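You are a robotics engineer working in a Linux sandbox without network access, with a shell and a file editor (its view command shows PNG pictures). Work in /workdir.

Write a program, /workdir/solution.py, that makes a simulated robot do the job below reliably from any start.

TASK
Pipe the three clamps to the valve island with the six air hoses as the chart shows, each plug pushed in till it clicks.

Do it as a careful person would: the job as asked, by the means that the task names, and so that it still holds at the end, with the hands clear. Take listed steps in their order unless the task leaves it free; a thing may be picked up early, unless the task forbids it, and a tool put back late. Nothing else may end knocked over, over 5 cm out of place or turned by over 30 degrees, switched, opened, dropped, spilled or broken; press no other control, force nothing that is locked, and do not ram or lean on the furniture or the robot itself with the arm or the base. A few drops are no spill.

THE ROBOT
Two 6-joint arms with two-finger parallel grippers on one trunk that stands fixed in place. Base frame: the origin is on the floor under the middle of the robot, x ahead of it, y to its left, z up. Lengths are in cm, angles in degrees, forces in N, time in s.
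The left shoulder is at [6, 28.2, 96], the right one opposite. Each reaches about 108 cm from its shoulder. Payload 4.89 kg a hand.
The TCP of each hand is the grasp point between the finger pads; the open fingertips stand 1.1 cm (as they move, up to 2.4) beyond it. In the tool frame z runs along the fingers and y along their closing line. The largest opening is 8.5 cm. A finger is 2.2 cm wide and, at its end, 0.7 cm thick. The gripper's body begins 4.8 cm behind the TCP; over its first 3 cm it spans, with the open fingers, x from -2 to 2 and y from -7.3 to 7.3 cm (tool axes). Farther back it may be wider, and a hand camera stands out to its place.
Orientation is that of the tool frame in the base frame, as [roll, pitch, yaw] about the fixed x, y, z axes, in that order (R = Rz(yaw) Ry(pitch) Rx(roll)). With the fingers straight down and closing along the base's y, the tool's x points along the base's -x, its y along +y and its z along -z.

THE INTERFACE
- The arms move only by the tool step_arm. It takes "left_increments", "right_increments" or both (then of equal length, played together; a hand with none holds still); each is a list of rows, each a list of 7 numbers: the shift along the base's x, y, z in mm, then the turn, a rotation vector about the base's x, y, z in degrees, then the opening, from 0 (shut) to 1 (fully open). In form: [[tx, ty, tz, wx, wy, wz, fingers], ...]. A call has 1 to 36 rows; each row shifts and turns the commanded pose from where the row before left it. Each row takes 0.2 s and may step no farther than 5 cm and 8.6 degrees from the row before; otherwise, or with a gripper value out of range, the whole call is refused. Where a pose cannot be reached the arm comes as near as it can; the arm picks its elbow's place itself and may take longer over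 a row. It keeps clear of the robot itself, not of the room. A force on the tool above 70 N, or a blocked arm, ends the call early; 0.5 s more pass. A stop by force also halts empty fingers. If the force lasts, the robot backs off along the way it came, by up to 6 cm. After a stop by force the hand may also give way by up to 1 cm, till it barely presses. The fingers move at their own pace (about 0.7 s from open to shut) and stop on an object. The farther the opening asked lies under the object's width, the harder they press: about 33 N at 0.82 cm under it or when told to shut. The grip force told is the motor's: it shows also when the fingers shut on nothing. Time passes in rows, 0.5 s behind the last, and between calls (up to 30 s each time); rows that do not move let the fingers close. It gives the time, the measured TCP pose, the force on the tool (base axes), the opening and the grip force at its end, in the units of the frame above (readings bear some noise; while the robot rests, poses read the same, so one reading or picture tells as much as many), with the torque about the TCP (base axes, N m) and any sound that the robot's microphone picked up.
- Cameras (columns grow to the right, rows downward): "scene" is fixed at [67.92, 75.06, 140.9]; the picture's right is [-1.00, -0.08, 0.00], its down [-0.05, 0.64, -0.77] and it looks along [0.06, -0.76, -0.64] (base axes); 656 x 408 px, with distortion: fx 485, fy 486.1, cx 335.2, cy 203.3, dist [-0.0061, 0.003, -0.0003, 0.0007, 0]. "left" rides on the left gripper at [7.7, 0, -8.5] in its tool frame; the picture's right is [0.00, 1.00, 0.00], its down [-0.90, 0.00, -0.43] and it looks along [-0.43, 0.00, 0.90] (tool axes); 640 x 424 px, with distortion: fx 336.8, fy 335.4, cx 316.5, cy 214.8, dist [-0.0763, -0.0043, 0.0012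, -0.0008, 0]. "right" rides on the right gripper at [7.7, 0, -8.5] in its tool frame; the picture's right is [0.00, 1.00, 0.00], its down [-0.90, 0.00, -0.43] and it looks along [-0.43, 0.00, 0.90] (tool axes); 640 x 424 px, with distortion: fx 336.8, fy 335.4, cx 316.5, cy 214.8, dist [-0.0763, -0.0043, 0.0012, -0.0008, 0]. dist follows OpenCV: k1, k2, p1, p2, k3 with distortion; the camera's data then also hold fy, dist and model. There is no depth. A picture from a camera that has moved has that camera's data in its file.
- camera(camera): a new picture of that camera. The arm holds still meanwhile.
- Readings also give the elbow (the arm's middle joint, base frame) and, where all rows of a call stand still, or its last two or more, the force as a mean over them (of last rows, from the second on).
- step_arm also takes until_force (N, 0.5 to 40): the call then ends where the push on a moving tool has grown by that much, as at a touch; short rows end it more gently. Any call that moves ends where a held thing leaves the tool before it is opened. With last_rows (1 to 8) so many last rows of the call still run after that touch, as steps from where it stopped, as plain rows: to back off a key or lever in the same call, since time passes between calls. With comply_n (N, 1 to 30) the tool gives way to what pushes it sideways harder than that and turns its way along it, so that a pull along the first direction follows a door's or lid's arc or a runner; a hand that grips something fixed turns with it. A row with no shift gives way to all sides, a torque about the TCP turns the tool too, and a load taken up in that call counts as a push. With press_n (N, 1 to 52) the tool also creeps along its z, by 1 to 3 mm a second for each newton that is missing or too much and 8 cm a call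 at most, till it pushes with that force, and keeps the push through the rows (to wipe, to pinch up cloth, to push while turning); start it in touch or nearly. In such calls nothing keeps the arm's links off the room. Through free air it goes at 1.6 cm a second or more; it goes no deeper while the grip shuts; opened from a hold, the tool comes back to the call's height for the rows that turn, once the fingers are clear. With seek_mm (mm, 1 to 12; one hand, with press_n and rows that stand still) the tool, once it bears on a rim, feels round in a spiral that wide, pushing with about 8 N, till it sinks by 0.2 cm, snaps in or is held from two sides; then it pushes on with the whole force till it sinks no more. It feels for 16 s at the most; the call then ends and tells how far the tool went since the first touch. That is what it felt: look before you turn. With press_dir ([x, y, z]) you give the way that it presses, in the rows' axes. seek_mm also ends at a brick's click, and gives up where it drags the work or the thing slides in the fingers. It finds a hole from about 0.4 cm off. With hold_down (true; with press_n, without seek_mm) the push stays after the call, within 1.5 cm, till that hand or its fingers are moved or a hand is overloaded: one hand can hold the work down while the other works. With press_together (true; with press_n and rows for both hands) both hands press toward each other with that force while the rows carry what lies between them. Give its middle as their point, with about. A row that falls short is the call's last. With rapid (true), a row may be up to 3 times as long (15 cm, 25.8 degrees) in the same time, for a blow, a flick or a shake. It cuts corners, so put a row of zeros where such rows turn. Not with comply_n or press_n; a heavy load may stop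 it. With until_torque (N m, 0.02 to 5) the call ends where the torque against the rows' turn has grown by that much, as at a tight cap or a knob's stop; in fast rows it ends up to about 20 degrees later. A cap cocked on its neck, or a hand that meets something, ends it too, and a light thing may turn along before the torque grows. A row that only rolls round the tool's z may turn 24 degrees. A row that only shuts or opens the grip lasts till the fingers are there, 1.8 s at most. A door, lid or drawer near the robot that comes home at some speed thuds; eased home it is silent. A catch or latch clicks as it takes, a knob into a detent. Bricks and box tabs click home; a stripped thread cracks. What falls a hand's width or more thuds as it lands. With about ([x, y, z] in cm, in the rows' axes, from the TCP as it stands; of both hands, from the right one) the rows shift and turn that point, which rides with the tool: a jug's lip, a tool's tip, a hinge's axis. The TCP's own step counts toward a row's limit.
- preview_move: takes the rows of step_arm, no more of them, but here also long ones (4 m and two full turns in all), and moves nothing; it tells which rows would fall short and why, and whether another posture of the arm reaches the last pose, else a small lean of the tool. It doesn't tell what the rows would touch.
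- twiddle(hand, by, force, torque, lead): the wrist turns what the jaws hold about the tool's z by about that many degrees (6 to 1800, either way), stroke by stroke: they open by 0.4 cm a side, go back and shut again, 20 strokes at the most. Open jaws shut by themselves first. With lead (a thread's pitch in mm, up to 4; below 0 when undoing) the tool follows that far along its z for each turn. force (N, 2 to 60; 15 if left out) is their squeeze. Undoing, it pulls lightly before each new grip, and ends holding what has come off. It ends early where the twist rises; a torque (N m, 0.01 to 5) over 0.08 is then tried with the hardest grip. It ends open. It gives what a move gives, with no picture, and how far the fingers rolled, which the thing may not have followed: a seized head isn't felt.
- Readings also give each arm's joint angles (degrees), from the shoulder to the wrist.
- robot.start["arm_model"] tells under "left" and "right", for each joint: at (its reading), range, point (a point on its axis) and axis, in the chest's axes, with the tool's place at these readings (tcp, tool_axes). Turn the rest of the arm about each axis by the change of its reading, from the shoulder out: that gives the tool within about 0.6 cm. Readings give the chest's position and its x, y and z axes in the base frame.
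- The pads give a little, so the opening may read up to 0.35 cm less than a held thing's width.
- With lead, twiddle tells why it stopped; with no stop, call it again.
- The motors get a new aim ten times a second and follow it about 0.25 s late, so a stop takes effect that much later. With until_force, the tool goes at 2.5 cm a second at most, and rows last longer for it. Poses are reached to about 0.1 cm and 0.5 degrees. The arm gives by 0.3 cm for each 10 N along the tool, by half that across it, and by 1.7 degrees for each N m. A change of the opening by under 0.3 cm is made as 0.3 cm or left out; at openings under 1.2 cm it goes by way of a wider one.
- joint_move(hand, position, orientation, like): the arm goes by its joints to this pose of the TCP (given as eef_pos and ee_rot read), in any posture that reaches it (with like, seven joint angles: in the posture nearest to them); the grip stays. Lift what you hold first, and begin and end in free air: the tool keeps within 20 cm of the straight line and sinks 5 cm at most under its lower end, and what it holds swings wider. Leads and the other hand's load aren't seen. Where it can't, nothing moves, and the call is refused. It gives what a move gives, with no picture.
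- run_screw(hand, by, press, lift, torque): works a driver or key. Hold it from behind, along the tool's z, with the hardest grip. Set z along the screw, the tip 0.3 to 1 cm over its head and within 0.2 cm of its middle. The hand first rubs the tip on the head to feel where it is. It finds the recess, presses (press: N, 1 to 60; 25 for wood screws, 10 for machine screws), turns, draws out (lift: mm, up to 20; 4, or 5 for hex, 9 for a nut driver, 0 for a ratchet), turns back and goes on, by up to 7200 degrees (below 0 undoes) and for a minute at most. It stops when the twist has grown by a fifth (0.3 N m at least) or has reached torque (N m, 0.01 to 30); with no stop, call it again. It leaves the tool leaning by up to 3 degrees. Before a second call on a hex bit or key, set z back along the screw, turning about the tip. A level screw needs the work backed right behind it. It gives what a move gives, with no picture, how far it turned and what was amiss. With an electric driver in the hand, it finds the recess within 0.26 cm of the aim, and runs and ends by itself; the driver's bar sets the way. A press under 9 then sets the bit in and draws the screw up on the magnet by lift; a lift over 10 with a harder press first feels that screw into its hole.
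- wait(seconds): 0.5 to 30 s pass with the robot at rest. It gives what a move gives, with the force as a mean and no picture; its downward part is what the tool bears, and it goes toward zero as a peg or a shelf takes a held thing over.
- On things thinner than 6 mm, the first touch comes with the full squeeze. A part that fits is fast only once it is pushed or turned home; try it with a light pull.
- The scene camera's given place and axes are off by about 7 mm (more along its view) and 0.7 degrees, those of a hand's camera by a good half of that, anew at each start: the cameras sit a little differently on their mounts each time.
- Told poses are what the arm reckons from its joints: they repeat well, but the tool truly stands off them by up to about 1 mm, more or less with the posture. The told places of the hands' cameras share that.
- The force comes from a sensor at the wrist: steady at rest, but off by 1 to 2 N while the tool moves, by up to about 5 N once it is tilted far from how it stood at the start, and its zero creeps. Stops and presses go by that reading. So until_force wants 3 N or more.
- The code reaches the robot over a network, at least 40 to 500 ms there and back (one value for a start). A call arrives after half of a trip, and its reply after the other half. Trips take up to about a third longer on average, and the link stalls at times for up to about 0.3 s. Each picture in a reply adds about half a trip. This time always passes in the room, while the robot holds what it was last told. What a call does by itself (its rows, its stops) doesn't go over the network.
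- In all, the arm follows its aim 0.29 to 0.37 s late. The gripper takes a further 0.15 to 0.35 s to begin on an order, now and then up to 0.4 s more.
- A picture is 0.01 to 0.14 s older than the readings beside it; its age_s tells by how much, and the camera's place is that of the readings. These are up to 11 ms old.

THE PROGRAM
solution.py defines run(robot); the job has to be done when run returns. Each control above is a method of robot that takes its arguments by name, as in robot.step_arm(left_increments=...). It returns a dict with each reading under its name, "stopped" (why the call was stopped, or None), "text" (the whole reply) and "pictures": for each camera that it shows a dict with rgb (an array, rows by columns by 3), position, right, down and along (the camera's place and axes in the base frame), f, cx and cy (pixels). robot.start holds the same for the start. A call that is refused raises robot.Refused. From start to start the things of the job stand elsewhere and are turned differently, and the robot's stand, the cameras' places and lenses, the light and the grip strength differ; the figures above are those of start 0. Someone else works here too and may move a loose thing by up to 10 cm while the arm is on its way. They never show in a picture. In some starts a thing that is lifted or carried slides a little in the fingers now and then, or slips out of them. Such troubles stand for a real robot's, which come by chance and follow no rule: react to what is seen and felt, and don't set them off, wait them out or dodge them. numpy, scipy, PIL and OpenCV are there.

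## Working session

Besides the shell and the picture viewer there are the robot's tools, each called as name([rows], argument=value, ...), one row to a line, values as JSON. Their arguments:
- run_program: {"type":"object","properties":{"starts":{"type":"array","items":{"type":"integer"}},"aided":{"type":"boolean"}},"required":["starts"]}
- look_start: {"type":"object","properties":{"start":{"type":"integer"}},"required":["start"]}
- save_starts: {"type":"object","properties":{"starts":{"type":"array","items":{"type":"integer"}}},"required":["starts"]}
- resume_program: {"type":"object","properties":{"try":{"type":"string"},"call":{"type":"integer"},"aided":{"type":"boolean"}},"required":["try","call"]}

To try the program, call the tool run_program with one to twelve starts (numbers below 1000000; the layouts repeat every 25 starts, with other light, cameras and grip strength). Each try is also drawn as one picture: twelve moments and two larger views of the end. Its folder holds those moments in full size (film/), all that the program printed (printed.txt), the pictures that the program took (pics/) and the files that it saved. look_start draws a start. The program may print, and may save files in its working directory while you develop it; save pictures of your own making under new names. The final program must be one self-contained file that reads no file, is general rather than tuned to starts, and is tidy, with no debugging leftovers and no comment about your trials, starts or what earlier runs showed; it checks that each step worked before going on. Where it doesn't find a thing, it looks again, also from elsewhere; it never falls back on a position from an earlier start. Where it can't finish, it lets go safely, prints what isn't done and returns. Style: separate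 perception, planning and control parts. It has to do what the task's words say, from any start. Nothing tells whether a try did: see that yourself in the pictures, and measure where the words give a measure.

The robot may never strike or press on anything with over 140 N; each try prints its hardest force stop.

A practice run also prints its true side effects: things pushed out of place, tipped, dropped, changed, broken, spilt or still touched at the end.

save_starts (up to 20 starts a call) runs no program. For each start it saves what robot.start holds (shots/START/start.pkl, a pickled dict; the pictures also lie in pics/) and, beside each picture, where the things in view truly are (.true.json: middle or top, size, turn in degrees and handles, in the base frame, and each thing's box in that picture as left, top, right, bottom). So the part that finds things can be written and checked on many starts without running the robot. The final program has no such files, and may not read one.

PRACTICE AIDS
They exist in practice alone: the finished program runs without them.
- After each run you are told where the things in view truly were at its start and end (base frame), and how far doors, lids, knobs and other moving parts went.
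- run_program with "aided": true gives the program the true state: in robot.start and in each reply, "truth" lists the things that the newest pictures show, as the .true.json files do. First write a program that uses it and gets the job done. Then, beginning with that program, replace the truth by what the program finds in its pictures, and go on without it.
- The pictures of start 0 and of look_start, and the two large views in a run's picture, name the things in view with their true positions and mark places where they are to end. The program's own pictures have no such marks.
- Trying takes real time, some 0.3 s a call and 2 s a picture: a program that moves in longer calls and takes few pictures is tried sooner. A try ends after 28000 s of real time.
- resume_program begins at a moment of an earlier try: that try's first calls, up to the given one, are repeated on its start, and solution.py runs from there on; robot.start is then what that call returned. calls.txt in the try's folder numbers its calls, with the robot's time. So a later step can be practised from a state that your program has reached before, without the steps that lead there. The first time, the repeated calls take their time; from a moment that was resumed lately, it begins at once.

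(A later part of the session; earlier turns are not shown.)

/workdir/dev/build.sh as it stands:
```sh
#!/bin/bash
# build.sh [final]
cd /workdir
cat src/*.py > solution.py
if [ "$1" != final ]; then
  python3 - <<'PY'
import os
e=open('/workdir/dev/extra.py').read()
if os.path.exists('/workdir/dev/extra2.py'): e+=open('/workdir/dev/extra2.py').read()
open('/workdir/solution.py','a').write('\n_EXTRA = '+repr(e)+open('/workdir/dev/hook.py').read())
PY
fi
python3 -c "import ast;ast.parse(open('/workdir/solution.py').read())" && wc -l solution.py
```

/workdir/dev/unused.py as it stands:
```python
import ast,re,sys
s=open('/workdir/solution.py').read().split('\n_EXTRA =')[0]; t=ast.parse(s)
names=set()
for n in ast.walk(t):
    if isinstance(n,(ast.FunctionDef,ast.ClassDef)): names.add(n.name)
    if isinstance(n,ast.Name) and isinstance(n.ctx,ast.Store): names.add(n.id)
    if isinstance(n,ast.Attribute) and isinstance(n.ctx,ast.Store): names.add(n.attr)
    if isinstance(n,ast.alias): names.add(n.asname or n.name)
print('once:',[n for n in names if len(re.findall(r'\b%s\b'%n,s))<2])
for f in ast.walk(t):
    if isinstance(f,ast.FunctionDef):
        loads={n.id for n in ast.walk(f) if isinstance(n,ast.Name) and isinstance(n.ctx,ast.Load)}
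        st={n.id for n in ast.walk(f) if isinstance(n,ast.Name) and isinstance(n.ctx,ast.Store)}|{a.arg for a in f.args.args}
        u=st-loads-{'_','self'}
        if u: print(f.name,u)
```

```bash
cd /workdir && cmp dev/extra2.py dev/scramble.py; rm -f dev/extra2.py; awk 'length>120' src/*.py; dev/build.sh final; python3 dev/unused.py; wc solution.py; python3 -m py_compile solution.py && echo ok; grep -n -i -E "truth|open\(|pickle|imwrite|imread|debug|start ?[0-9]|trial|TODO|log\(" solution.py; sed -n 1,420p solution.py
```

```text
2147 solution.py
once: ['run']
  2147  12905 107655 solution.py
ok
"""Pipe three clamps to a valve island with six push-in air hoses.

The program has three parts:
  perception  finds ports, labels, plugs and hoses in the hand cameras' pictures,
  planning    assigns hoses to ports and chooses hands, grasps and views,
  control     moves the arms, and grips, carries and pushes in the plugs.

Lengths are in cm and angles in degrees, in the robot's base frame.
"""
import contextlib
import itertools
from dataclasses import dataclass, replace
from functools import cache, cached_property, partial

import cv2
import numpy as np
from scipy.optimize import least_squares, linear_sum_assignment
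from scipy.spatial.transform import Rotation

HANDS = ("left", "right")
SIDE = {"left": 1.0, "right": -1.0}
COLOURS = ("blue", "red")
UP = np.array([0.0, 0.0, 1.0])

# The parts. A plug is a steel nipple, a coloured body and a steel ferrule.
BODY_RADIUS, BODY_LENGTH, BODY_BEVEL = 0.75, 2.8, 0.1
NIPPLE_RADIUS, NIPPLE_LENGTH = 0.28, 1.4
FERRULE_RADIUS, FERRULE_LENGTH = 0.55, 0.7
HOSE_RADIUS, HOSE_LENGTH = 0.24, 40.5
LATCH_TRAVEL = 0.6  # the last part of a plug's way into its port, which needs the firm push
RING_DIAMETER, PORT_PITCH = 1.55, 4.1
PORT_COUNT, PLUGS_PER_COLOUR = 12, 6
PORT_HEIGHT, BENCH_DEPTH = 4.0, 33.5  # from the ports down to the bench top, and out to its front edge
LABEL_PLACE, LABEL_SIZE = (1.65, 2.0), (6.5, 1.7)  # behind and above a pair of ports; width and height

# The gripper, with the fingers nearly shut.
FINGER_REACH, FINGER_WIDTH, FINGER_THICKNESS = 2.35, 2.2, 0.7
FULL_OPENING = 8.5
CAMERA_PLACE = np.array([7.7, 0.0, -8.5])


def other_hand(hand):
    return HANDS[1 - HANDS.index(hand)]


def other_colour(colour):
    return COLOURS[1 - COLOURS.index(colour)]


def unit(v):
    return v / np.linalg.norm(v, axis=-1, keepdims=True)


def turn(rotation_vector):
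    return Rotation.from_rotvec(rotation_vector, degrees=True).as_matrix()


def turn_between(a, b):
    """The rotation vector that takes orientation a to orientation b."""
    return Rotation.from_matrix(b @ a.T).as_rotvec(degrees=True)


def direction(heading, pitch=0.0):
    h, p = np.radians(heading), np.radians(pitch)
    return np.stack([np.cos(h) * np.cos(p), np.sin(h) * np.cos(p), np.sin(p) + 0 * h], axis=-1)


def heading_of(v):
    return np.degrees(np.arctan2(v[..., 1], v[..., 0]))


def wrap(angle):
    return (angle + 180.0) % 360.0 - 180.0


def ramp(value, low, high):
    return np.clip((value - low) / (high - low), 0.0, 1.0)


def trend(places, values):
    """The straight line that most of these values follow, at their places."""
    fit = least_squares(lambda x: np.append(x[0] + x[1] * places - values, x * (0.01, 0.3)), np.zeros(2),
                        loss="soft_l1", f_scale=0.01)
    return fit.x[0] + fit.x[1] * places


def tool_axes(heading, tilt, lean=0.0):
    """Fingers down and closing across `heading`, swung `tilt` towards it and `lean` about it."""
    return turn([0, 0, heading]) @ turn([lean, 0, 0]) @ turn([0, -tilt, 0]) @ np.diag([-1.0, 1.0, -1.0])


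@dataclass
class Pose:
    position: np.ndarray
    axes: np.ndarray

    def moved(self, shift):
        return Pose(self.position + shift, self.axes)


# ======================================================================================
# Perception
# ======================================================================================

def tints(r, g, b):
    """How strongly each pixel leans to a colour, whatever light falls on it: 0 for grey."""
    return {"red": (r - np.maximum(g, b)) / (r + 0.15),
            "blue": (b - r) / (b + 0.15),
            "yellow": (np.minimum(r, g) - b) / (g + 0.15)}


class View:
    """A hand camera's picture. `mount` (shift and turn, in camera axes) corrects its told pose."""

    def __init__(self, picture, hand, mount):
        self.hand, self.mount = hand, mount
        self.rgb = np.asarray(picture["rgb"])
        self.told_position = np.array(picture["position"], float)
        axes = np.array([picture["right"], picture["down"], picture["along"]], float).T
        self.told_axes = Rotation.from_matrix(axes).as_matrix()
        self.focal = np.array([picture["f"], picture.get("fy", picture["f"])], float)
        self.centre = np.array([picture["cx"], picture["cy"]], float)
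        self.distortion = np.array(picture.get("dist", np.zeros(5)), float)

    @property
    def position(self):
        return self.told_position + self.told_axes @ self.mount[:3]

    @property
    def axes(self):
        return self.told_axes @ turn(self.mount[3:])

    def project(self, points):
        """Pixels of base-frame points; far outside the picture for points that it cannot show."""
        local = (np.asarray(points) - self.position) @ self.axes
        depth = np.maximum(local[..., 2], 1e-3)
        x, y = local[..., 0] / depth, local[..., 1] / depth
        k1, k2, p1, p2, k3 = self.distortion
        r2 = x * x + y * y
        bounded = np.minimum(r2, 2.5)
        gain = 1 + bounded * (k1 + bounded * (k2 + bounded * k3))
        u = x * gain + 2 * p1 * x * y + p2 * (r2 + 2 * x * x)
        v = y * gain + p1 * (r2 + 2 * y * y) + 2 * p2 * x * y
        pixels = np.stack([u, v], axis=-1) * self.focal + self.centre
        return np.where((r2 < 2.5)[..., None], pixels, -999.0)

    def local_rays(self, pixels):
        matrix = np.array([[self.focal[0], 0, self.centre[0]], [0, self.focal[1], self.centre[1]], [0, 0, 1]])
        flat = np.asarray(pixels, float).reshape(-1, 1, 2)
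        xy = cv2.undistortPointsIter(flat, matrix, self.distortion, None, None, (cv2.TERM_CRITERIA_COUNT, 12, 0))
        rays = np.concatenate([xy[:, 0], np.ones((len(flat), 1))], axis=1)
        return unit(rays).reshape(np.shape(pixels)[:-1] + (3,))

    def rays(self, pixels):
        return self.local_rays(pixels) @ self.axes.T

    def on_plane(self, pixels, point, normal=UP):
        rays = self.rays(pixels)
        return self.position + rays * (((point - self.position) @ normal) / (rays @ normal))[..., None]

    @staticmethod
    def sample(image, pixels, outside=0.0):
        flat = np.asarray(pixels, np.float32).reshape(-1, 2)
        padded = np.zeros((-(-max(len(flat), 1) // 1024), 1024, 2), np.float32)
        padded.reshape(-1, 2)[:len(flat)] = flat
        values = cv2.remap(image, padded, None, cv2.INTER_LINEAR, borderValue=outside)
        return values.reshape(-1)[:len(flat)].reshape(np.shape(pixels)[:-1])

    def at(self, image, points, outside=0.0):
        return self.sample(image, self.project(points), outside)

    def frames(self, point):
        pixel = self.project(point)
        return (pixel > 0).all() and (pixel < self.rgb.shape[1::-1]).all()

    def shows(self, points):
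        return self.at(self.hidden, points, outside=1.0) < 0.5

    @cached_property
    def bench_colour(self):
        return np.median(self.rgb[:int(0.6 * len(self.rgb)):4, ::4].reshape(-1, 3), axis=0)

    @cached_property
    def glare(self):
        """0 for a well exposed picture, and 1 for one in which the bench is burnt out to white."""
        return float(ramp(self.bench_colour.min(), 225, 254))

    @cached_property
    def balanced(self):
        """The colour planes, scaled so that the grey bench top is 1 in each."""
        image = cv2.GaussianBlur(self.rgb.astype(np.float32), (0, 0), 0.6)
        return cv2.split(image / np.maximum(self.bench_colour, 8.0).astype(np.float32))

    @cached_property
    def tint(self):
        return tints(*self.balanced)

    @cached_property
    def vivid(self):
        """The tints of plugs and hoses, deepened again where glare has bleached them."""
        if self.glare == 0:
            return self.tint
        deepened = tints(*(plane ** (1 + 2.5 * self.glare) for plane in self.balanced))
        return {colour: cv2.morphologyEx(deepened[colour], cv2.MORPH_CLOSE, np.ones((3, 3), np.uint8))
                for colour in COLOURS}

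    @cached_property
    def paint(self):
        """How surely each pixel shows a hose or a plug body of a colour, from 0 to 1."""
        return {colour: ramp(self.vivid[colour], 0.18, 0.42) for colour in COLOURS}

    @cached_property
    def painted(self):
        """Either colour, and the grey seams where the two meet."""
        either = np.maximum(*self.paint.values())
        seams = [cv2.dilate(paint, np.ones((7, 7), np.uint8)) for paint in self.paint.values()]
        closed = cv2.morphologyEx(either, cv2.MORPH_CLOSE, np.ones((5, 5), np.uint8))
        return np.maximum(either, np.min([*seams, closed], axis=0))

    @cached_property
    def likely(self):
        """The paint of a colour, and a good part of whatever may lie over it."""
        return {colour: paint + 0.6 * (self.painted - paint) for colour, paint in self.paint.items()}

    @cached_property
    def unsure(self):
        """1 wherever a plug or a hose may be, as far as this picture tells."""
        return np.maximum(cv2.dilate(self.painted, np.ones((3, 3), np.uint8)), self.hidden)

    @cached_property
    def hidden(self):
        """1 where the gripper's own dark fingers fill the picture."""
        grey = np.maximum(self.tint["red"], self.tint["blue"]) < 0.25
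        dark = grey & (sum(self.balanced) / 3 < 0.42 + 0.15 * self.glare)
        dark[:int(0.56 * len(dark))] = False
        dark = cv2.morphologyEx(dark.astype(np.uint8), cv2.MORPH_OPEN, np.ones((11, 11), np.uint8))
        labels = cv2.connectedComponents(dark)[1]
        fingers = np.isin(labels, [k for k in np.unique(labels[-1]) if k])
        return cv2.dilate(fingers.astype(np.float32), np.ones((5, 5), np.uint8))


# ---- ports ---------------------------------------------------------------------------

@dataclass
class Ring:
    """A round patch of colour in a picture, which may be the collar of a port."""
    view: View
    colour: str
    pixel: np.ndarray
    span: float

    def fits(self, point):
        diameter = self.span * np.linalg.norm(point - self.view.position)
        return 0.65 < diameter / RING_DIAMETER < 1.4


@dataclass(eq=False)
class Port:
    colour: str
    position: np.ndarray
    axis: np.ndarray = None


def find_rings(view):
    rings = []
    height, width = view.rgb.shape[:2]
    for colour, level in (("blue", 0.2), ("red", 0.3)):
        tint = view.tint[colour]
        outlines = cv2.findContours((tint > level).astype(np.uint8), cv2.RETR_EXTERNAL, cv2.CHAIN_APPROX_NONE)[0]
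        for outline in outlines:
            x, y, w, h = cv2.boundingRect(outline)
            if min(w, h) < 5 or max(w, h) > 70 or min(x, y, width - x - w, height - y - h) < 4:
                continue
            window = np.s_[y - 3:y + h + 3, x - 3:x + w + 3]
            disc = np.zeros((h + 6, w + 6), np.uint8)
            cv2.drawContours(disc, [outline], 0, 1, cv2.FILLED, offset=(3 - x, 3 - y))
            shape = cv2.moments(disc)
            small, large = np.linalg.eigvalsh([[shape["mu20"], shape["mu11"]], [shape["mu11"], shape["mu02"]]])
            roundness = shape["m00"] ** 2 / (4 * np.pi * np.sqrt(max(small * large, 1e-9)))
            if roundness < 0.95 or large > 7 * small or view.hidden[window].any():
                continue
            soft = ramp(tint[window], level - 0.08, level + 0.08) * cv2.dilate(disc, np.ones((3, 3), np.uint8))
            mass = cv2.moments(np.maximum(soft, cv2.erode(disc, np.ones((3, 3), np.uint8))).astype(np.float32))
            pixel = np.array([mass["m10"], mass["m01"]]) / mass["m00"] + (x - 3, y - 3)
            rays = view.local_rays(outline[:, 0])
            span = np.linalg.norm(rays[:, None] - rays[None], axis=-1).max() + 0.7 / view.focal[0]
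            rings.append(Ring(view, colour, pixel, span))
    return rings


def meeting_point(first, second):
    """Where the rays to two rings pass closest, and by how much they miss."""
    rays = np.array([ring.view.rays(ring.pixel) for ring in (first, second)])
    origins = np.array([ring.view.position for ring in (first, second)])
    ranges = np.linalg.lstsq(rays.T * (1, -1), origins[1] - origins[0], rcond=None)[0]
    ends = origins + np.maximum(ranges, 0)[:, None] * rays
    return ends.mean(axis=0), np.linalg.norm(ends[0] - ends[1])


def find_port_row(rings):
    """The longest level row of rings that two views of one camera agree on: its middle and direction."""
    points, colours = [], []
    for first, second in itertools.combinations(rings, 2):
        if first.colour == second.colour and first.view.hand == second.view.hand and first.view is not second.view:
            point, miss = meeting_point(first, second)
            parallax = np.linalg.norm(unit(point - first.view.position) - unit(point - second.view.position))
            if miss < 0.6 and parallax > 0.15 and first.fits(point) and second.fits(point):
                points.append(point)
                colours.append(first.colour)
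    points, colours, best = np.array(points), np.array(colours), []
    for a, b in itertools.combinations(range(len(points)), 2):
        along = (points[b] - points[a]) * (1, 1, 0)
        if np.linalg.norm(along) < 7 or abs(unit(along)[1]) < 0.7:
            continue
        offsets = points - (points[a] + points[b]) / 2
        near = np.linalg.norm(np.cross(offsets, unit(along)), axis=1) < 1.3
        blue, red = points[near & (colours == "blue")], points[near & (colours == "red")]
        paired = abs(np.linalg.norm(blue[:, None] - red[None], axis=-1) - PORT_PITCH) < 0.8
        row = [*blue[paired.any(axis=1)], *red[paired.any(axis=0)]]
        best = max(best, row, key=len)
    if len(best) < 5:
        return None
    best = np.array(best)
    slope = np.polyfit(best[:, 1], best[:, 0], 1)[0]
    across = unit(np.array([slope, 1.0, 0.0]))
    middle = best.mean(axis=0)
    reach = (best - middle) @ across
    return middle + across * (reach.max() + reach.min()) / 2, across


def gather_ports(rings, middle, across, slack):
    """Group the rings that lie on the row into ports, from left to right, each with its sightings."""
    sightings = []
    for ring in rings:
        ray, origin = ring.view.rays(ring.pixel), ring.view.position
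        reach, place = np.linalg.lstsq(np.array([ray, -across]).T, middle - origin, rcond=None)[0]
        point = middle + place * across
        if reach > 0 and np.linalg.norm(origin + reach * ray - point) < slack and ring.fits(point):
            sightings.append((place, ring))
    ports = []
    for colour in COLOURS:
        own = sorted((s for s in sightings if s[1].colour == colour), key=lambda s: s[0])
        breaks = np.flatnonzero(np.diff([place for place, _ in own]) > 2.0) + 1
        for group in np.split(np.arange(len(own)), breaks):
            if len(group) >= 2:
                place = np.median([own[k][0] for k in group])
                ports.append((Port(colour, middle + place * across), [own[k][1] for k in group]))
    return sorted(ports, key=lambda entry: -entry[0].position @ across)


def adjust_ports_and_mounts(gathered, mounts):
    """Bundle adjustment: refines the ports' places and each camera's seat on its hand, in place."""
    rings = [ring for _, seen in gathered for ring in seen]
    views = list({id(ring.view): ring.view for ring in rings}.values())
    port_of = np.array([k for k, (_, seen) in enumerate(gathered) for _ in seen])
    view_of = np.array([views.index(ring.view) for ring in rings])
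    hand_of = np.array([HANDS.index(ring.view.hand) for ring in rings])
    rays = np.array([ring.view.local_rays(ring.pixel) for ring in rings])
    origins = np.array([ring.view.told_position for ring in rings])
    axes = np.array([ring.view.told_axes for ring in rings])
    count = len(gathered)

    def unpack(x):
        return x[:12].reshape(2, 6), x[12:12 + 3 * count].reshape(-1, 3), x[12 + 3 * count:].reshape(-1, 3)

    def misfit(x):
        seats, places, wander = unpack(x)
        local = np.einsum("nij,ni->nj", axes, places[port_of] - origins - wander[view_of]) - seats[hand_of, :3]
        local = np.einsum("nij,ni->nj", turn(seats[:, 3:])[hand_of], local)
        error = (unit(local) - rays) / 0.0007
        error /= (1 + (error ** 2).sum(axis=1, keepdims=True) / 4) ** 0.35
        spread = places - places.mean(axis=0)
        off_line = spread[:, 0] - spread[:, 1] * (spread[:, 0] @ spread[:, 1]) / (spread[:, 1] @ spread[:, 1])
        return np.concatenate([error.ravel(), seats.ravel() / 0.4, wander.ravel() / 0.04,
                               spread[:, 2] / 0.05, off_line / 0.1])

    start = np.concatenate([mounts[hand] for hand in HANDS] + [port.position for port, _ in gathered]
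                           + [np.zeros(3 * len(views))])
    seats, places, _ = unpack(least_squares(misfit, start, method="lm", ftol=1e-4, x_scale=0.1).x)
    for hand, seat in zip(HANDS, seats):
        mounts[hand][:] = seat
    across = unit(np.array([np.polyfit(places[:, 1], places[:, 0], 1)[0], 1.0, 0.0]))
    for (port, _), place in zip(gathered, places):
        port.position, port.axis = place, np.cross(across, UP)
    return places.mean(axis=0), across


def locate_ports(views, mounts):
    """All ports that the views show, from left to right; calibrates the cameras on the way."""
    rings = [ring for view in views for ring in find_rings(view)]
    row = find_port_row(rings)
    if row is None:
        return []
    for slack in (1.4, 0.4):
        gathered = gather_ports(rings, *row, slack)
        if len(gathered) < 4:
            return []
        row = adjust_ports_and_mounts(gathered, mounts)
    return [port for port, _ in gathered]


def find_fall(profiles, steps, level):
    """Along each profile, the step nearest to zero at which it falls below `level`, and whether it does."""
    falls = (profiles[:, :-1] >= level) & (profiles[:, 1:] < level)
    index = np.argmin(np.where(falls, abs(steps[:-1]), np.inf), axis=1)
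    rows = np.arange(len(profiles))
    inner, outer = profiles[rows, index], profiles[rows, index + 1]
    return steps[index] + (steps[1] - steps[0]) * (inner - level) / np.maximum(inner - outer, 1e-6), falls.any(axis=1)


def sight_port(view, port):
    """Where a close picture puts a free port on its block's face; its known place if the collar is hidden."""
    angles = np.linspace(0, 2 * np.pi, 32, endpoint=False)
    plane = np.array([np.cross(UP, port.axis), UP])
    outward = np.column_stack([np.cos(angles), np.sin(angles)])
    steps = np.linspace(-0.3, 0.3, 31)
    shift = np.zeros(2)
    for _ in range(2):
        lines = port.position + (shift + outward[:, None] * (RING_DIAMETER / 2 + steps)[:, None]) @ plane
        profiles = view.at(view.tint[port.colour], lines)
```

run_program(starts=[200,201,202,203,205,206,208,209,210,211,212,214])

```text
start 200: the program ran to its end; ended at 678 s after 241 calls; force stops 0; side effects: none; picture: runs/043_start200/film.png
truly, at the start (base frame, cm): blue air hose middle [69.4, 34.3, 74.3]; blue hose plug middle [82.0, 34.6, 74.7], turned -100.0 degrees; blue hose plug middle [81.1, 29.8, 74.7], turned -100.0 degrees; red air hose middle [71.5, 19.0, 74.3]; red hose plug middle [84.1, 17.6, 74.7], turned -107.0 degrees; red hose plug middle [82.6, 13.0, 74.7], turned -107.0 degrees; red air hose middle [67.9, 9.2, 74.3]; red hose plug middle [80.2, 6.5, 74.7], turned -113.0 degrees; red hose plug middle [78.2, 2.1, 74.7], turned -113.0 degrees; blue air hose middle [66.3, -5.0, 74.3]; blue hose plug middle [78.7, -3.5, 74.7], turned -94.0 degrees; blue hose plug middle [78.4, -8.3, 74.7], turned -94.0 degrees; red air hose middle [63.5, -16.1, 74.3]; red hose plug middle [76.1, -16.9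, 74.7], turned -105.0 degrees; red hose plug middle [74.8, -21.5, 74.7], turned -105.0 degrees; blue air hose middle [62.8, -31.9, 74.3]
truly, at the end (base frame, cm): blue air hose middle [76.2, 17.6, 76.3]; blue hose plug middle [87.6, 27.6, 78.0], turned -90.0 degrees; blue hose plug middle [87.6, 8.0, 78.0], turned -90.0 degrees; red air hose middle [76.2, 13.9, 76.0]; red hose plug middle [87.6, 23.4, 78.0], turned -90.0 degrees; red hose plug middle [87.5, 4.0, 78.0], turned -90.0 degrees; red air hose middle [77.6, -1.3, 76.1]; red hose plug middle [87.5, 12.0, 78.0], turned -89.0 degrees; red hose plug middle [87.5, -15.6, 78.0], turned -91.0 degrees; blue air hose middle [77.8, 1.4, 76.3]; blue hose plug middle [87.6, 16.0, 78.0], turned -90.0 degrees; blue hose plug middle [87.5, -11.4, 78.0], turned -90.0 degrees; red air hose middle [76.6, -15.3, 76.2]; red hose plug middle [87.5, -4.0, 78.0], turned -90.0 degrees; red hose plug middle [87.5, -26.6, 78.0], turned -90.0 degrees; blue air hose middle [76.5, -11.1, 76.3]
Looking again: a red plug has slipped out of the fingers
Looking again: a blue plug has slipped out of the fingers
All six hoses are fitted as the chart shows.

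start 201: the program ran to its end; ended at 599 s after 228 calls; force stops 0; side effects: none; picture: runs/043_start201/film.png
truly, at the start (base frame, cm): blue air hose middle [69.6, 39.0, 74.3]; blue hose plug middle [81.3, 34.7, 74.7], turned -121.0 degrees; blue hose plug middle [78.8, 30.6, 74.7], turned -121.0 degrees; red air hose middle [58.3, 12.6, 74.3]; red hose plug middle [69.7, 18.0, 74.7], turned -75.0 degrees; red hose plug middle [70.9, 13.4, 74.7], turned -75.0 degrees; red air hose middle [66.9, 8.7, 74.3]; red hose plug middle [78.5, 14.4, 74.7], turned -84.0 degrees; red hose plug middle [79.0, 9.6, 74.7], turned -84.0 degrees; blue air hose middle [58.4, -1.8, 74.5]; blue hose plug middle [70.0, -0.2, 74.9], turned 104.0 degrees; blue hose plug middle [70.3, -5.5, 74.7], turned 69.0 degrees; red air hose middle [66.4, -12.2, 74.3]; red hose plug middle [78.9, -13.0, 74.7], turned -106.0 degrees; red hose plug middle [77.8, -17.7, 74.7], turned -105.0 degrees; blue air hose middle [61.3, -25.0, 74.3]
truly, at the end (base frame, cm): blue air hose middle [71.2, 17.6, 76.3]; blue hose plug middle [82.6, 27.6, 78.0], turned -90.0 degrees; blue hose plug middle [82.6, 8.0, 78.0], turned -90.0 degrees; red air hose middle [71.2, 13.7, 76.1]; red hose plug middle [82.5, 23.4, 78.0], turned -90.0 degrees; red hose plug middle [82.5, 4.0, 78.0], turned -90.0 degrees; red air hose middle [72.7, -2.2, 76.4]; red hose plug middle [82.5, 12.0, 78.0], turned -90.0 degrees; red hose plug middle [82.5, -15.6, 78.0], turned -90.0 degrees; blue air hose middle [72.6, 2.2, 76.2]; blue hose plug middle [82.5, -11.4, 78.0], turned 90.0 degrees; blue hose plug middle [82.5, 16.0, 78.0], turned 91.0 degrees; red air hose middle [71.8, -14.4, 76.2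]; red hose plug middle [82.5, -4.0, 78.0], turned -90.0 degrees; red hose plug middle [82.5, -26.6, 78.0], turned -91.0 degrees; blue air hose middle [71.6, -12.1, 76.2]
All six hoses are fitted as the chart shows.

start 202: the program ran to its end; ended at 623 s after 231 calls; force stops 0; side effects: none; picture: runs/043_start202/film.png
truly, at the start (base frame, cm): blue air hose middle [66.1, 26.0, 74.3]; blue hose plug middle [78.6, 27.2, 74.7], turned -95.0 degrees; blue hose plug middle [78.2, 22.5, 74.7], turned -95.0 degrees; red air hose middle [62.3, 11.6, 74.3]; red hose plug middle [74.9, 11.7, 74.7], turned -101.0 degrees; red hose plug middle [74.0, 7.0, 74.7], turned -101.0 degrees; red air hose middle [71.2, -4.8, 74.3]; red hose plug middle [81.2, 2.9, 74.7], turned -63.0 degrees; red hose plug middle [83.2, -1.4, 74.7], turned -63.0 degrees; blue air hose middle [63.7, -10.2, 74.5]; blue hose plug middle [75.9, -8.0, 74.8], turned -93.0 degrees; blue hose plug middle [76.2, -13.2, 74.7], turned -93.0 degrees; red air hose middle [69.1, -23.4, 74.3]; red hose plug middle [80.7, -18.7, 74.7], turned -79.0 degrees; red hose plug middle [81.6, -23.4, 74.7], turned -79.0 degrees; blue air hose middle [65.8, -38.8, 74.3]
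truly, at the end (base frame, cm): blue air hose middle [76.2, 12.7, 76.2]; blue hose plug middle [87.6, 22.6, 78.0], turned -90.0 degrees; blue hose plug middle [87.5, 3.0, 78.0], turned -90.0 degrees; red air hose middle [76.2, 8.7, 76.1]; red hose plug middle [87.6, 18.4, 78.0], turned -90.0 degrees; red hose plug middle [87.5, -1.0, 78.0], turned -90.0 degrees; red air hose middle [77.8, -6.1, 76.2]; red hose plug middle [87.6, 7.0, 78.0], turned -90.0 degrees; red hose plug middle [87.5, -20.6, 78.0], turned -91.0 degrees; blue air hose middle [77.6, -3.5, 76.2]; blue hose plug middle [87.5, 11.0, 78.0], turned -89.0 degrees; blue hose plug middle [87.5, -16.4, 78.0], turned -90.0 degrees; red air hose middle [76.7, -20.4, 76.1]; red hose plug middle [87.5, -9.0, 78.0], turned -90.0 degrees; red hose plug middle [87.5, -31.6, 78.0], turned -90.0 degrees; blue air hose middle [76.5, -16.1, 76.3]
All six hoses are fitted as the chart shows.

start 203: the program ran to its end; ended at 667 s after 235 calls; force stops 0; side effects: none; picture: runs/043_start203/film.png
truly, at the start (base frame, cm): blue air hose middle [70.1, 30.9, 74.3]; blue hose plug middle [82.5, 28.7, 74.7], turned -111.0 degrees; blue hose plug middle [80.8, 24.2, 74.7], turned -111.0 degrees; red air hose middle [69.3, 14.4, 74.3]; red hose plug middle [81.8, 13.1, 74.7], turned -107.0 degrees; red hose plug middle [80.4, 8.5, 74.7], turned -107.0 degrees; red air hose middle [70.5, -1.2, 74.3]; red hose plug middle [81.9, 4.0, 74.7], turned -76.0 degrees; red hose plug middle [83.0, -0.7, 74.7], turned -76.0 degrees; blue air hose middle [71.4, -11.3, 74.3]; blue hose plug middle [83.7, -8.8, 74.7], turned -89.0 degrees; blue hose plug middle [83.8, -13.6, 74.7], turned -89.0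 degrees; red air hose middle [67.8, -19.3, 74.3]; red hose plug middle [80.4, -19.4, 74.7], turned -102.0 degrees; red hose plug middle [79.4, -24.1, 74.7], turned -102.0 degrees; blue air hose middle [69.0, -38.4, 74.3]
truly, at the end (base frame, cm): blue air hose middle [76.2, 12.6, 76.3]; blue hose plug middle [87.6, 22.6, 78.0], turned -90.0 degrees; blue hose plug middle [87.6, 3.0, 78.0], turned -90.0 degrees; red air hose middle [76.2, 8.9, 76.0]; red hose plug middle [87.6, 18.4, 78.0], turned -90.0 degrees; red hose plug middle [87.5, -1.0, 78.0], turned -90.0 degrees; red air hose middle [77.7, -6.1, 76.2]; red hose plug middle [87.5, 7.0, 78.0], turned -90.0 degrees; red hose plug middle [87.5, -20.6, 78.0], turned -91.0 degrees; blue air hose middle [77.8, -3.5, 76.2]; blue hose plug middle [87.6, 11.0, 78.0], turned -90.0 degrees; blue hose plug middle [87.5, -16.4, 78.0], turned -90.0 degrees; red air hose middle [76.8, -19.4, 76.2]; red hose plug middle [87.5, -9.0, 78.0], turned -90.0 degrees; red hose plug middle [87.5, -31.6, 78.0], turned -90.0 degrees; blue air hose middle [76.6, -17.1, 76.3]
All six hoses are fitted as the chart shows.

start 205: the program ran to its end; ended at 632 s after 243 calls; force stops 0; side effects: none; picture: runs/043_start205/film.png
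truly, at the start (base frame, cm): blue air hose middle [57.4, 39.9, 74.3]; blue hose plug middle [69.1, 35.4, 74.7], turned -122.0 degrees; blue hose plug middle [66.5, 31.3, 74.7], turned -122.0 degrees; red air hose middle [58.2, 19.0, 74.3]; red hose plug middle [69.7, 24.2, 74.7], turned -77.0 degrees; red hose plug middle [70.8, 19.5, 74.7], turned -77.0 degrees; red air hose middle [61.8, 6.8, 74.3]; red hose plug middle [73.7, 10.7, 74.7], turned -83.0 degrees; red hose plug middle [74.3, 5.9, 74.7], turned -83.0 degrees; blue air hose middle [60.7, -1.1, 74.3]; blue hose plug middle [72.8, 2.3, 74.7], turned -86.0 degrees; blue hose plug middle [73.1, -2.5, 74.7], turned -86.0 degrees; red air hose middle [58.8, -11.6, 74.3]; red hose plug middle [71.4, -10.8, 74.7], turned -98.0 degrees; red hose plug middle [70.7, -15.6, 74.7], turned -98.0 degrees; blue air hose middle [62.7, -29.8, 74.3]
truly, at the end (base frame, cm): blue air hose middle [66.2, 22.7, 76.3]; blue hose plug middle [77.5, 32.6, 78.0], turned -90.0 degrees; blue hose plug middle [77.6, 13.0, 78.0], turned -90.0 degrees; red air hose middle [66.2, 18.8, 76.0]; red hose plug middle [77.6, 28.4, 78.0], turned -90.0 degrees; red hose plug middle [77.6, 9.0, 78.0], turned -90.0 degrees; red air hose middle [67.6, 3.8, 76.2]; red hose plug middle [77.6, 17.0, 78.0], turned -90.0 degrees; red hose plug middle [77.5, -10.6, 78.0], turned -91.0 degrees; blue air hose middle [67.8, 6.5, 76.2]; blue hose plug middle [77.6, 21.0, 78.0], turned -90.0 degrees; blue hose plug middle [77.5, -6.4, 78.0], turned -90.0 degrees; red air hose middle [66.6, -10.0, 76.0]; red hose plug middle [77.5, 1.0, 78.0], turned -90.0 degrees; red hose plug middle [77.5, -21.6, 78.0], turned -91.0 degrees; blue air hose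 middle [66.5, -6.2, 76.3]
All six hoses are fitted as the chart shows.

start 206: the program ran to its end; ended at 569 s after 216 calls; force stops 0; side effects: none; picture: runs/043_start206/film.png
truly, at the start (base frame, cm): blue air hose middle [66.5, 18.9, 74.7]; blue hose plug middle [76.9, 25.6, 74.7], turned 126.0 degrees; blue hose plug middle [78.2, 20.7, 74.8], turned 93.0 degrees; red air hose middle [64.9, 19.8, 74.3]; red hose plug middle [77.3, 14.9, 74.7], turned -119.0 degrees; red hose plug middle [73.2, 11.4, 74.7], turned -118.0 degrees; red air hose middle [63.1, -0.3, 74.3]; red hose plug middle [75.6, 0.7, 74.7], turned -96.0 degrees; red hose plug middle [75.1, -4.1, 74.7], turned -96.0 degrees; blue air hose middle [56.8, -16.1, 74.3]; blue hose plug middle [68.7, -12.0, 74.7], turned -82.0 degrees; blue hose plug middle [69.4, -16.7, 74.7], turned -82.0 degrees; red air hose middle [63.4, -26.5, 74.3]; red hose plug middle [75.9, -25.5, 74.7], turned -97.0 degrees; red hose plug middle [75.4, -30.3, 74.7], turned -97.0 degrees; blue air hose middle [55.3, -40.3, 74.3]
truly, at the end (base frame, cm): blue air hose middle [71.2, 7.8, 76.5]; blue hose plug middle [82.6, -2.0, 78.0], turned 90.0 degrees; blue hose plug middle [82.6, 17.6, 78.0], turned 90.0 degrees; red air hose middle [71.2, 3.6, 76.0]; red hose plug middle [82.5, 13.4, 78.0], turned -90.0 degrees; red hose plug middle [82.5, -6.0, 78.0], turned -90.0 degrees; red air hose middle [72.8, -11.1, 76.3]; red hose plug middle [82.5, 2.0, 78.0], turned -90.0 degrees; red hose plug middle [82.5, -25.6, 78.0], turned -90.0 degrees; blue air hose middle [72.5, -8.5, 76.2]; blue hose plug middle [82.5, 5.9, 78.0], turned -89.0 degrees; blue hose plug middle [82.5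, -21.4, 78.0], turned -91.0 degrees; red air hose middle [71.6, -25.5, 76.0]; red hose plug middle [82.5, -14.0, 78.0], turned -90.0 degrees; red hose plug middle [82.5, -36.6, 78.0], turned -90.0 degrees; blue air hose middle [71.5, -21.1, 76.3]
All six hoses are fitted as the chart shows.

start 208: the program ran to its end; ended at 658 s after 262 calls; force stops 0; side effects: none; picture: runs/043_start208/film.png
truly, at the start (base frame, cm): blue air hose middle [67.9, 23.5, 74.3]; blue hose plug middle [80.5, 23.6, 74.7], turned -100.0 degrees; blue hose plug middle [79.6, 18.9, 74.7], turned -100.0 degrees; red air hose middle [60.9, 5.2, 74.3]; red hose plug middle [73.4, 6.8, 74.7], turned -94.0 degrees; red hose plug middle [73.0, 2.0, 74.7], turned -94.0 degrees; red air hose middle [64.6, -8.5, 74.5]; red hose plug middle [76.0, -3.7, 74.7], turned -77.0 degrees; red hose plug middle [77.2, -8.1, 74.7], turned -79.0 degrees; blue air hose middle [63.4, -14.4, 74.5]; blue hose plug middle [76.0, -15.7, 74.7], turned 88.0 degrees; blue hose plug middle [73.5, -19.4, 74.9], turned 54.0 degrees; red air hose middle [59.5, -26.5, 74.3]; red hose plug middle [71.6, -22.5, 74.7], turned -83.0 degrees; red hose plug middle [71.9, -27.4, 74.7], turned -81.0 degrees; blue air hose middle [50.5, -31.9, 74.3]
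truly, at the end (base frame, cm): blue air hose middle [71.2, 7.2, 76.3]; blue hose plug middle [82.5, 17.6, 78.0], turned -89.0 degrees; blue hose plug middle [82.5, -2.0, 78.0], turned -91.0 degrees; red air hose middle [71.2, 3.9, 75.9]; red hose plug middle [82.5, 13.4, 78.0], turned -89.0 degrees; red hose plug middle [82.5, -6.0, 78.0], turned -91.0 degrees; red air hose middle [72.7, -12.0, 75.9]; red hose plug middle [82.5, 2.0, 78.0], turned -89.0 degrees; red hose plug middle [82.5, -25.6, 78.0], turned -91.0 degrees; blue air hose middle [74.0, -7.5, 77.4]; blue hose plug middle [82.5, -21.4, 78.0], turned -90.0 degrees; blue hose plug middle [82.5, 6.0, 78.0], turned 91.0 degrees; red air hose middle [71.8, -24.4, 76.3]; red hose plug middle [82.5, -14.0, 78.0], turned -90.0 degrees; red hose plug middle [82.6, -36.6, 78.0], turned -90.0 degrees; blue air hose middle [71.6, -22.1, 76.5]
Looking again: a hose holds a blue plug back
All six hoses are fitted as the chart shows.

start 209: the program ran to its end; ended at 650 s after 242 calls; force stops 0; side effects: none; picture: runs/043_start209/film.png
truly, at the start (base frame, cm): blue air hose middle [59.7, 34.8, 74.3]; blue hose plug middle [72.0, 37.2, 74.7], turned -90.0 degrees; blue hose plug middle [72.0, 32.4, 74.7], turned -90.0 degrees; red air hose middle [60.6, 21.9, 74.3]; red hose plug middle [73.3, 23.0, 74.7], turned -93.0 degrees; red hose plug middle [72.5, 18.4, 74.7], turned -98.0 degrees; red air hose middle [64.5, 13.5, 74.3]; red hose plug middle [77.1, 11.7, 74.7], turned -110.0 degrees; red hose plug middle [75.2, 7.4, 74.7], turned -108.0 degrees; blue air hose middle [61.6, -1.7, 74.3]; blue hose plug middle [73.6, 2.2, 74.7], turned -83.0 degrees; blue hose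 plug middle [74.1, -2.6, 74.7], turned -83.0 degrees; red air hose middle [63.2, -14.0, 74.3]; red hose plug middle [73.7, -7.1, 74.7], turned -68.0 degrees; red hose plug middle [75.5, -11.5, 74.7], turned -68.0 degrees; blue air hose middle [74.4, -28.2, 74.3]
truly, at the end (base frame, cm): blue air hose middle [71.2, 22.7, 76.2]; blue hose plug middle [82.6, 32.6, 78.0], turned -90.0 degrees; blue hose plug middle [82.6, 13.0, 78.0], turned -90.0 degrees; red air hose middle [71.2, 18.7, 76.1]; red hose plug middle [82.5, 28.4, 78.0], turned -90.0 degrees; red hose plug middle [82.6, 9.0, 78.0], turned -90.0 degrees; red air hose middle [72.8, 3.8, 76.3]; red hose plug middle [82.6, 17.0, 78.0], turned -90.0 degrees; red hose plug middle [82.5, -10.6, 78.0], turned -90.0 degrees; blue air hose middle [72.6, 6.5, 76.2]; blue hose plug middle [82.6, 21.0, 78.0], turned -90.0 degrees; blue hose plug middle [82.5, -6.4, 78.0], turned -90.0 degrees; red air hose middle [71.6, -10.5, 76.4]; red hose plug middle [82.5, 1.0, 78.0], turned -90.0 degrees; red hose plug middle [82.5, -21.6, 78.0], turned -91.0 degrees; blue air hose middle [72.0, -6.6, 76.8]
All six hoses are fitted as the chart shows.

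start 210: the program ran to its end; ended at 604 s after 225 calls; force stops 0; side effects: none; picture: runs/043_start210/film.png
truly, at the start (base frame, cm): blue air hose middle [54.4, 31.1, 74.3]; blue hose plug middle [65.4, 37.2, 74.7], turned -72.0 degrees; blue hose plug middle [66.9, 32.6, 74.7], turned -72.0 degrees; red air hose middle [54.3, 23.8, 74.6]; red hose plug middle [66.6, 25.3, 74.7], turned -91.0 degrees; red hose plug middle [66.5, 23.6, 74.7], turned -83.0 degrees; red air hose middle [53.1, 17.6, 74.5]; red hose plug middle [65.2, 18.0, 74.7], turned -101.0 degrees; red hose plug middle [65.4, 13.5, 74.7], turned -97.0 degrees; blue air hose middle [60.1, 12.2, 74.4]; blue hose plug middle [71.8, 14.5, 74.7], turned -93.0 degrees; blue hose plug middle [72.9, 9.0, 74.7], turned -95.0 degrees; red air hose middle [58.7, 0.5, 74.3]; red hose plug middle [71.1, 2.9, 74.7], turned -90.0 degrees; red hose plug middle [71.1, -1.9, 74.7], turned -90.0 degrees; blue air hose middle [51.0, -13.2, 74.3]
truly, at the end (base frame, cm): blue air hose middle [66.1, 27.8, 76.3]; blue hose plug middle [77.6, 37.6, 78.0], turned -90.0 degrees; blue hose plug middle [77.5, 18.0, 78.0], turned -90.0 degrees; red air hose middle [66.2, 23.8, 76.0]; red hose plug middle [77.6, 33.4, 78.0], turned -90.0 degrees; red hose plug middle [77.5, 14.0, 78.0], turned -90.0 degrees; red air hose middle [67.6, 8.2, 76.1]; red hose plug middle [77.5, 22.0, 78.0], turned -89.0 degrees; red hose plug middle [77.5, -5.6, 78.0], turned -91.0 degrees; blue air hose middle [67.6, 12.3, 76.2]; blue hose plug middle [77.6, 26.0, 78.0], turned -90.0 degrees; blue hose plug middle [77.5, -1.4, 78.0], turned -90.0 degrees; red air hose middle [66.7, -5.2, 75.9]; red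 hose plug middle [77.5, 6.0, 78.0], turned -90.0 degrees; red hose plug middle [77.5, -16.6, 78.0], turned -90.0 degrees; blue air hose middle [66.5, -1.1, 76.3]
All six hoses are fitted as the chart shows.

start 211: the program ran to its end; ended at 558 s after 222 calls; force stops 0; side effects: none; picture: runs/043_start211/film.png
truly, at the start (base frame, cm): blue air hose middle [56.6, 42.8, 74.3]; blue hose plug middle [68.2, 38.0, 74.7], turned -124.0 degrees; blue hose plug middle [65.6, 34.0, 74.7], turned -124.0 degrees; red air hose middle [60.8, 18.0, 74.3]; red hose plug middle [70.8, 25.7, 74.7], turned -63.0 degrees; red hose plug middle [72.9, 21.4, 74.7], turned -63.0 degrees; red air hose middle [54.7, 11.1, 74.5]; red hose plug middle [66.2, 16.0, 74.8], turned -76.0 degrees; red hose plug middle [67.4, 11.1, 74.7], turned -80.0 degrees; blue air hose middle [54.9, -0.2, 74.3]; blue hose plug middle [67.5, 0.1, 74.7], turned -99.0 degrees; blue hose plug middle [66.7, -4.6, 74.7], turned -99.0 degrees; red air hose middle [60.9, -14.1, 74.3]; red hose plug middle [73.4, -12.1, 74.7], turned -92.0 degrees; red hose plug middle [73.2, -16.9, 74.7], turned -92.0 degrees; blue air hose middle [64.1, -27.3, 74.3]
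truly, at the end (base frame, cm): blue air hose middle [66.2, 22.7, 76.2]; blue hose plug middle [77.6, 32.6, 78.0], turned -90.0 degrees; blue hose plug middle [77.6, 13.0, 78.0], turned -90.0 degrees; red air hose middle [66.2, 18.9, 76.0]; red hose plug middle [77.6, 28.4, 78.0], turned -90.0 degrees; red hose plug middle [77.6, 9.0, 78.0], turned -90.0 degrees; red air hose middle [67.7, 3.5, 75.9]; red hose plug middle [77.5, 17.0, 78.0], turned -89.0 degrees; red hose plug middle [77.5, -10.6, 78.0], turned -91.0 degrees; blue air hose middle [68.0, 7.5, 76.4]; blue hose plug middle [77.6, 21.0, 78.0], turned -90.0 degrees; blue hose plug middle [77.5, -6.4, 78.0], turned -90.0 degrees; red air hose middle [66.9, -9.3, 76.3]; red hose plug middle [77.6, 1.0, 78.0], turned -90.0 degrees; red hose plug middle [77.5, -21.6, 78.0], turned -91.0 degrees; blue air hose middle [66.6, -6.7, 76.1]
All six hoses are fitted as the chart shows.

start 212: the program ran to its end; ended at 625 s after 228 calls; force stops 0; side effects: none; picture: runs/043_start212/film.png
truly, at the start (base frame, cm): blue air hose middle [79.9, 28.2, 74.3]; blue hose plug middle [91.4, 33.4, 74.7], turned -77.0 degrees; blue hose plug middle [92.4, 28.7, 74.7], turned -77.0 degrees; red air hose middle [64.6, 12.3, 74.3]; red hose plug middle [77.1, 13.9, 74.7], turned -94.0 degrees; red hose plug middle [76.7, 9.1, 74.7], turned -94.0 degrees; red air hose middle [65.7, 2.3, 74.3]; red hose plug middle [78.2, 3.8, 74.7], turned -95.0 degrees; red hose plug middle [77.8, -1.0, 74.7], turned -95.0 degrees; blue air hose middle [70.0, -9.2, 74.3]; blue hose plug middle [82.5, -7.6, 74.7], turned -94.0 degrees; blue hose plug middle [82.2, -12.4, 74.7], turned -94.0 degrees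; red air hose middle [60.6, -15.9, 74.3]; red hose plug middle [73.1, -16.7, 74.7], turned -105.0 degrees; red hose plug middle [71.9, -21.4, 74.7], turned -105.0 degrees; blue air hose middle [65.4, -35.2, 74.3]
truly, at the end (base frame, cm): blue air hose middle [76.2, 12.6, 76.3]; blue hose plug middle [87.6, 22.6, 78.0], turned -90.0 degrees; blue hose plug middle [87.6, 3.0, 78.0], turned -90.0 degrees; red air hose middle [76.2, 8.9, 75.9]; red hose plug middle [87.5, 18.4, 78.0], turned -90.0 degrees; red hose plug middle [87.5, -1.0, 78.0], turned -90.0 degrees; red air hose middle [77.6, -6.2, 76.2]; red hose plug middle [87.5, 7.0, 78.0], turned -89.0 degrees; red hose plug middle [87.5, -20.6, 78.0], turned -91.0 degrees; blue air hose middle [77.8, -3.5, 76.2]; blue hose plug middle [87.6, 11.0, 78.0], turned -90.0 degrees; blue hose plug middle [87.5, -16.4, 78.0], turned -90.0 degrees; red air hose middle [76.6, -20.1, 76.2]; red hose plug middle [87.5, -9.0, 78.0], turned -90.0 degrees; red hose plug middle [87.5, -31.6, 78.0], turned -90.0 degrees; blue air hose middle [76.5, -16.1, 76.4]
All six hoses are fitted as the chart shows.

start 214: the program ran to its end; ended at 587 s after 227 calls; force stops 0; side effects: none; picture: runs/043_start214/film.png
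truly, at the start (base frame, cm): blue air hose middle [67.5, 33.0, 74.3]; blue hose plug middle [79.3, 37.5, 74.7], turned -80.0 degrees; blue hose plug middle [80.1, 32.7, 74.7], turned -80.0 degrees; red air hose middle [64.4, 24.3, 74.5]; red hose plug middle [76.8, 26.1, 74.7], turned -91.0 degrees; red hose plug middle [76.6, 22.9, 74.7], turned -88.0 degrees; red air hose middle [66.7, 19.5, 74.6]; red hose plug middle [76.2, 12.7, 74.9], turned 65.0 degrees; red hose plug middle [75.1, 10.5, 74.7], turned 36.0 degrees; blue air hose middle [58.9, -1.2, 74.3]; blue hose plug middle [69.8, 4.6, 74.7], turned -78.0 degrees; blue hose plug middle [71.7, 0.0, 74.7], turned -74.0 degrees; red air hose middle [56.7, -5.4, 74.5]; red hose plug middle [68.9, -8.3, 74.7], turned -110.0 degrees; red hose plug middle [67.4, -11.5, 74.7], turned -110.0 degrees; blue air hose middle [63.8, -14.6, 74.3]
truly, at the end (base frame, cm): blue air hose middle [71.7, 20.7, 76.1]; blue hose plug middle [82.6, 32.6, 78.0], turned -89.0 degrees; blue hose plug middle [82.5, 13.0, 78.0], turned -89.0 degrees; red air hose middle [72.5, 16.4, 76.1]; red hose plug middle [82.5, 28.3, 78.0], turned -89.0 degrees; red hose plug middle [82.6, 9.0, 78.0], turned -90.0 degrees; red air hose middle [72.9, 3.7, 76.2]; red hose plug middle [82.5, -10.5, 78.0], turned 88.0 degrees; red hose plug middle [82.5, 17.0, 78.0], turned 91.0 degrees; blue air hose middle [72.5, 7.1, 76.4]; blue hose plug middle [82.6, 21.0, 78.0], turned -90.0 degrees; blue hose plug middle [82.5, -6.4, 78.0], turned -90.0 degrees; red air hose middle [71.7, -9.2, 76.3]; red hose plug middle [82.5, 1.0, 78.0], turned -90.0 degrees; red hose plug middle [82.5, -21.6, 78.0], turned -90.0 degrees; blue air hose middle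 [71.7, -7.1, 76.2]
All six hoses are fitted as the chart shows.
```

```bash
cd /workdir && cat dev/ends.py; python3 dev/ends.py '043_*'; ls runs/043_start200 runs/043_start200/film | head -40
```

```text
# ends.py GLOB : the last seat-check pictures (both hands) of each run, for a look at the finished piping
import sys,glob,os,cv2,numpy as np
ims=[]
for d in sorted(sum((glob.glob('/workdir/runs/'+a) for a in sys.argv[1:]),[])):
    fs=sorted(glob.glob(d+'/pics/*.png'),key=lambda f:int(os.path.basename(f).split('_')[0]))
    im=np.hstack([cv2.imread(f)[::-1,::-1][130:,:][:, s] for f,s in zip(fs[-2:],(np.s_[100:560],np.s_[80:540]))])
    im=cv2.resize(im,None,fx=0.7,fy=0.7,interpolation=cv2.INTER_AREA)
    cv2.putText(im,d.split('start')[1],(5,im.shape[0]-8),0,0.6,(0,255,0),2); ims.append(im)
while len(ims)%3: ims.append(ims[0]*0)
cv2.imwrite('/workdir/v/a.png',np.vstack([np.hstack(ims[i:i+3]) for i in range(0,len(ims),3)]))
runs/043_start200:
calls.txt
film
film.png
pics
printed.txt
solution.py

runs/043_start200/film:
00_0s.png
01_26s.png
02_57s.png
03_88s.png
04_124s.png
05_164s.png
06_224s.png
07_284s.png
08_365s.png
09_459s.png
10_571s.png
11_678s.png
```

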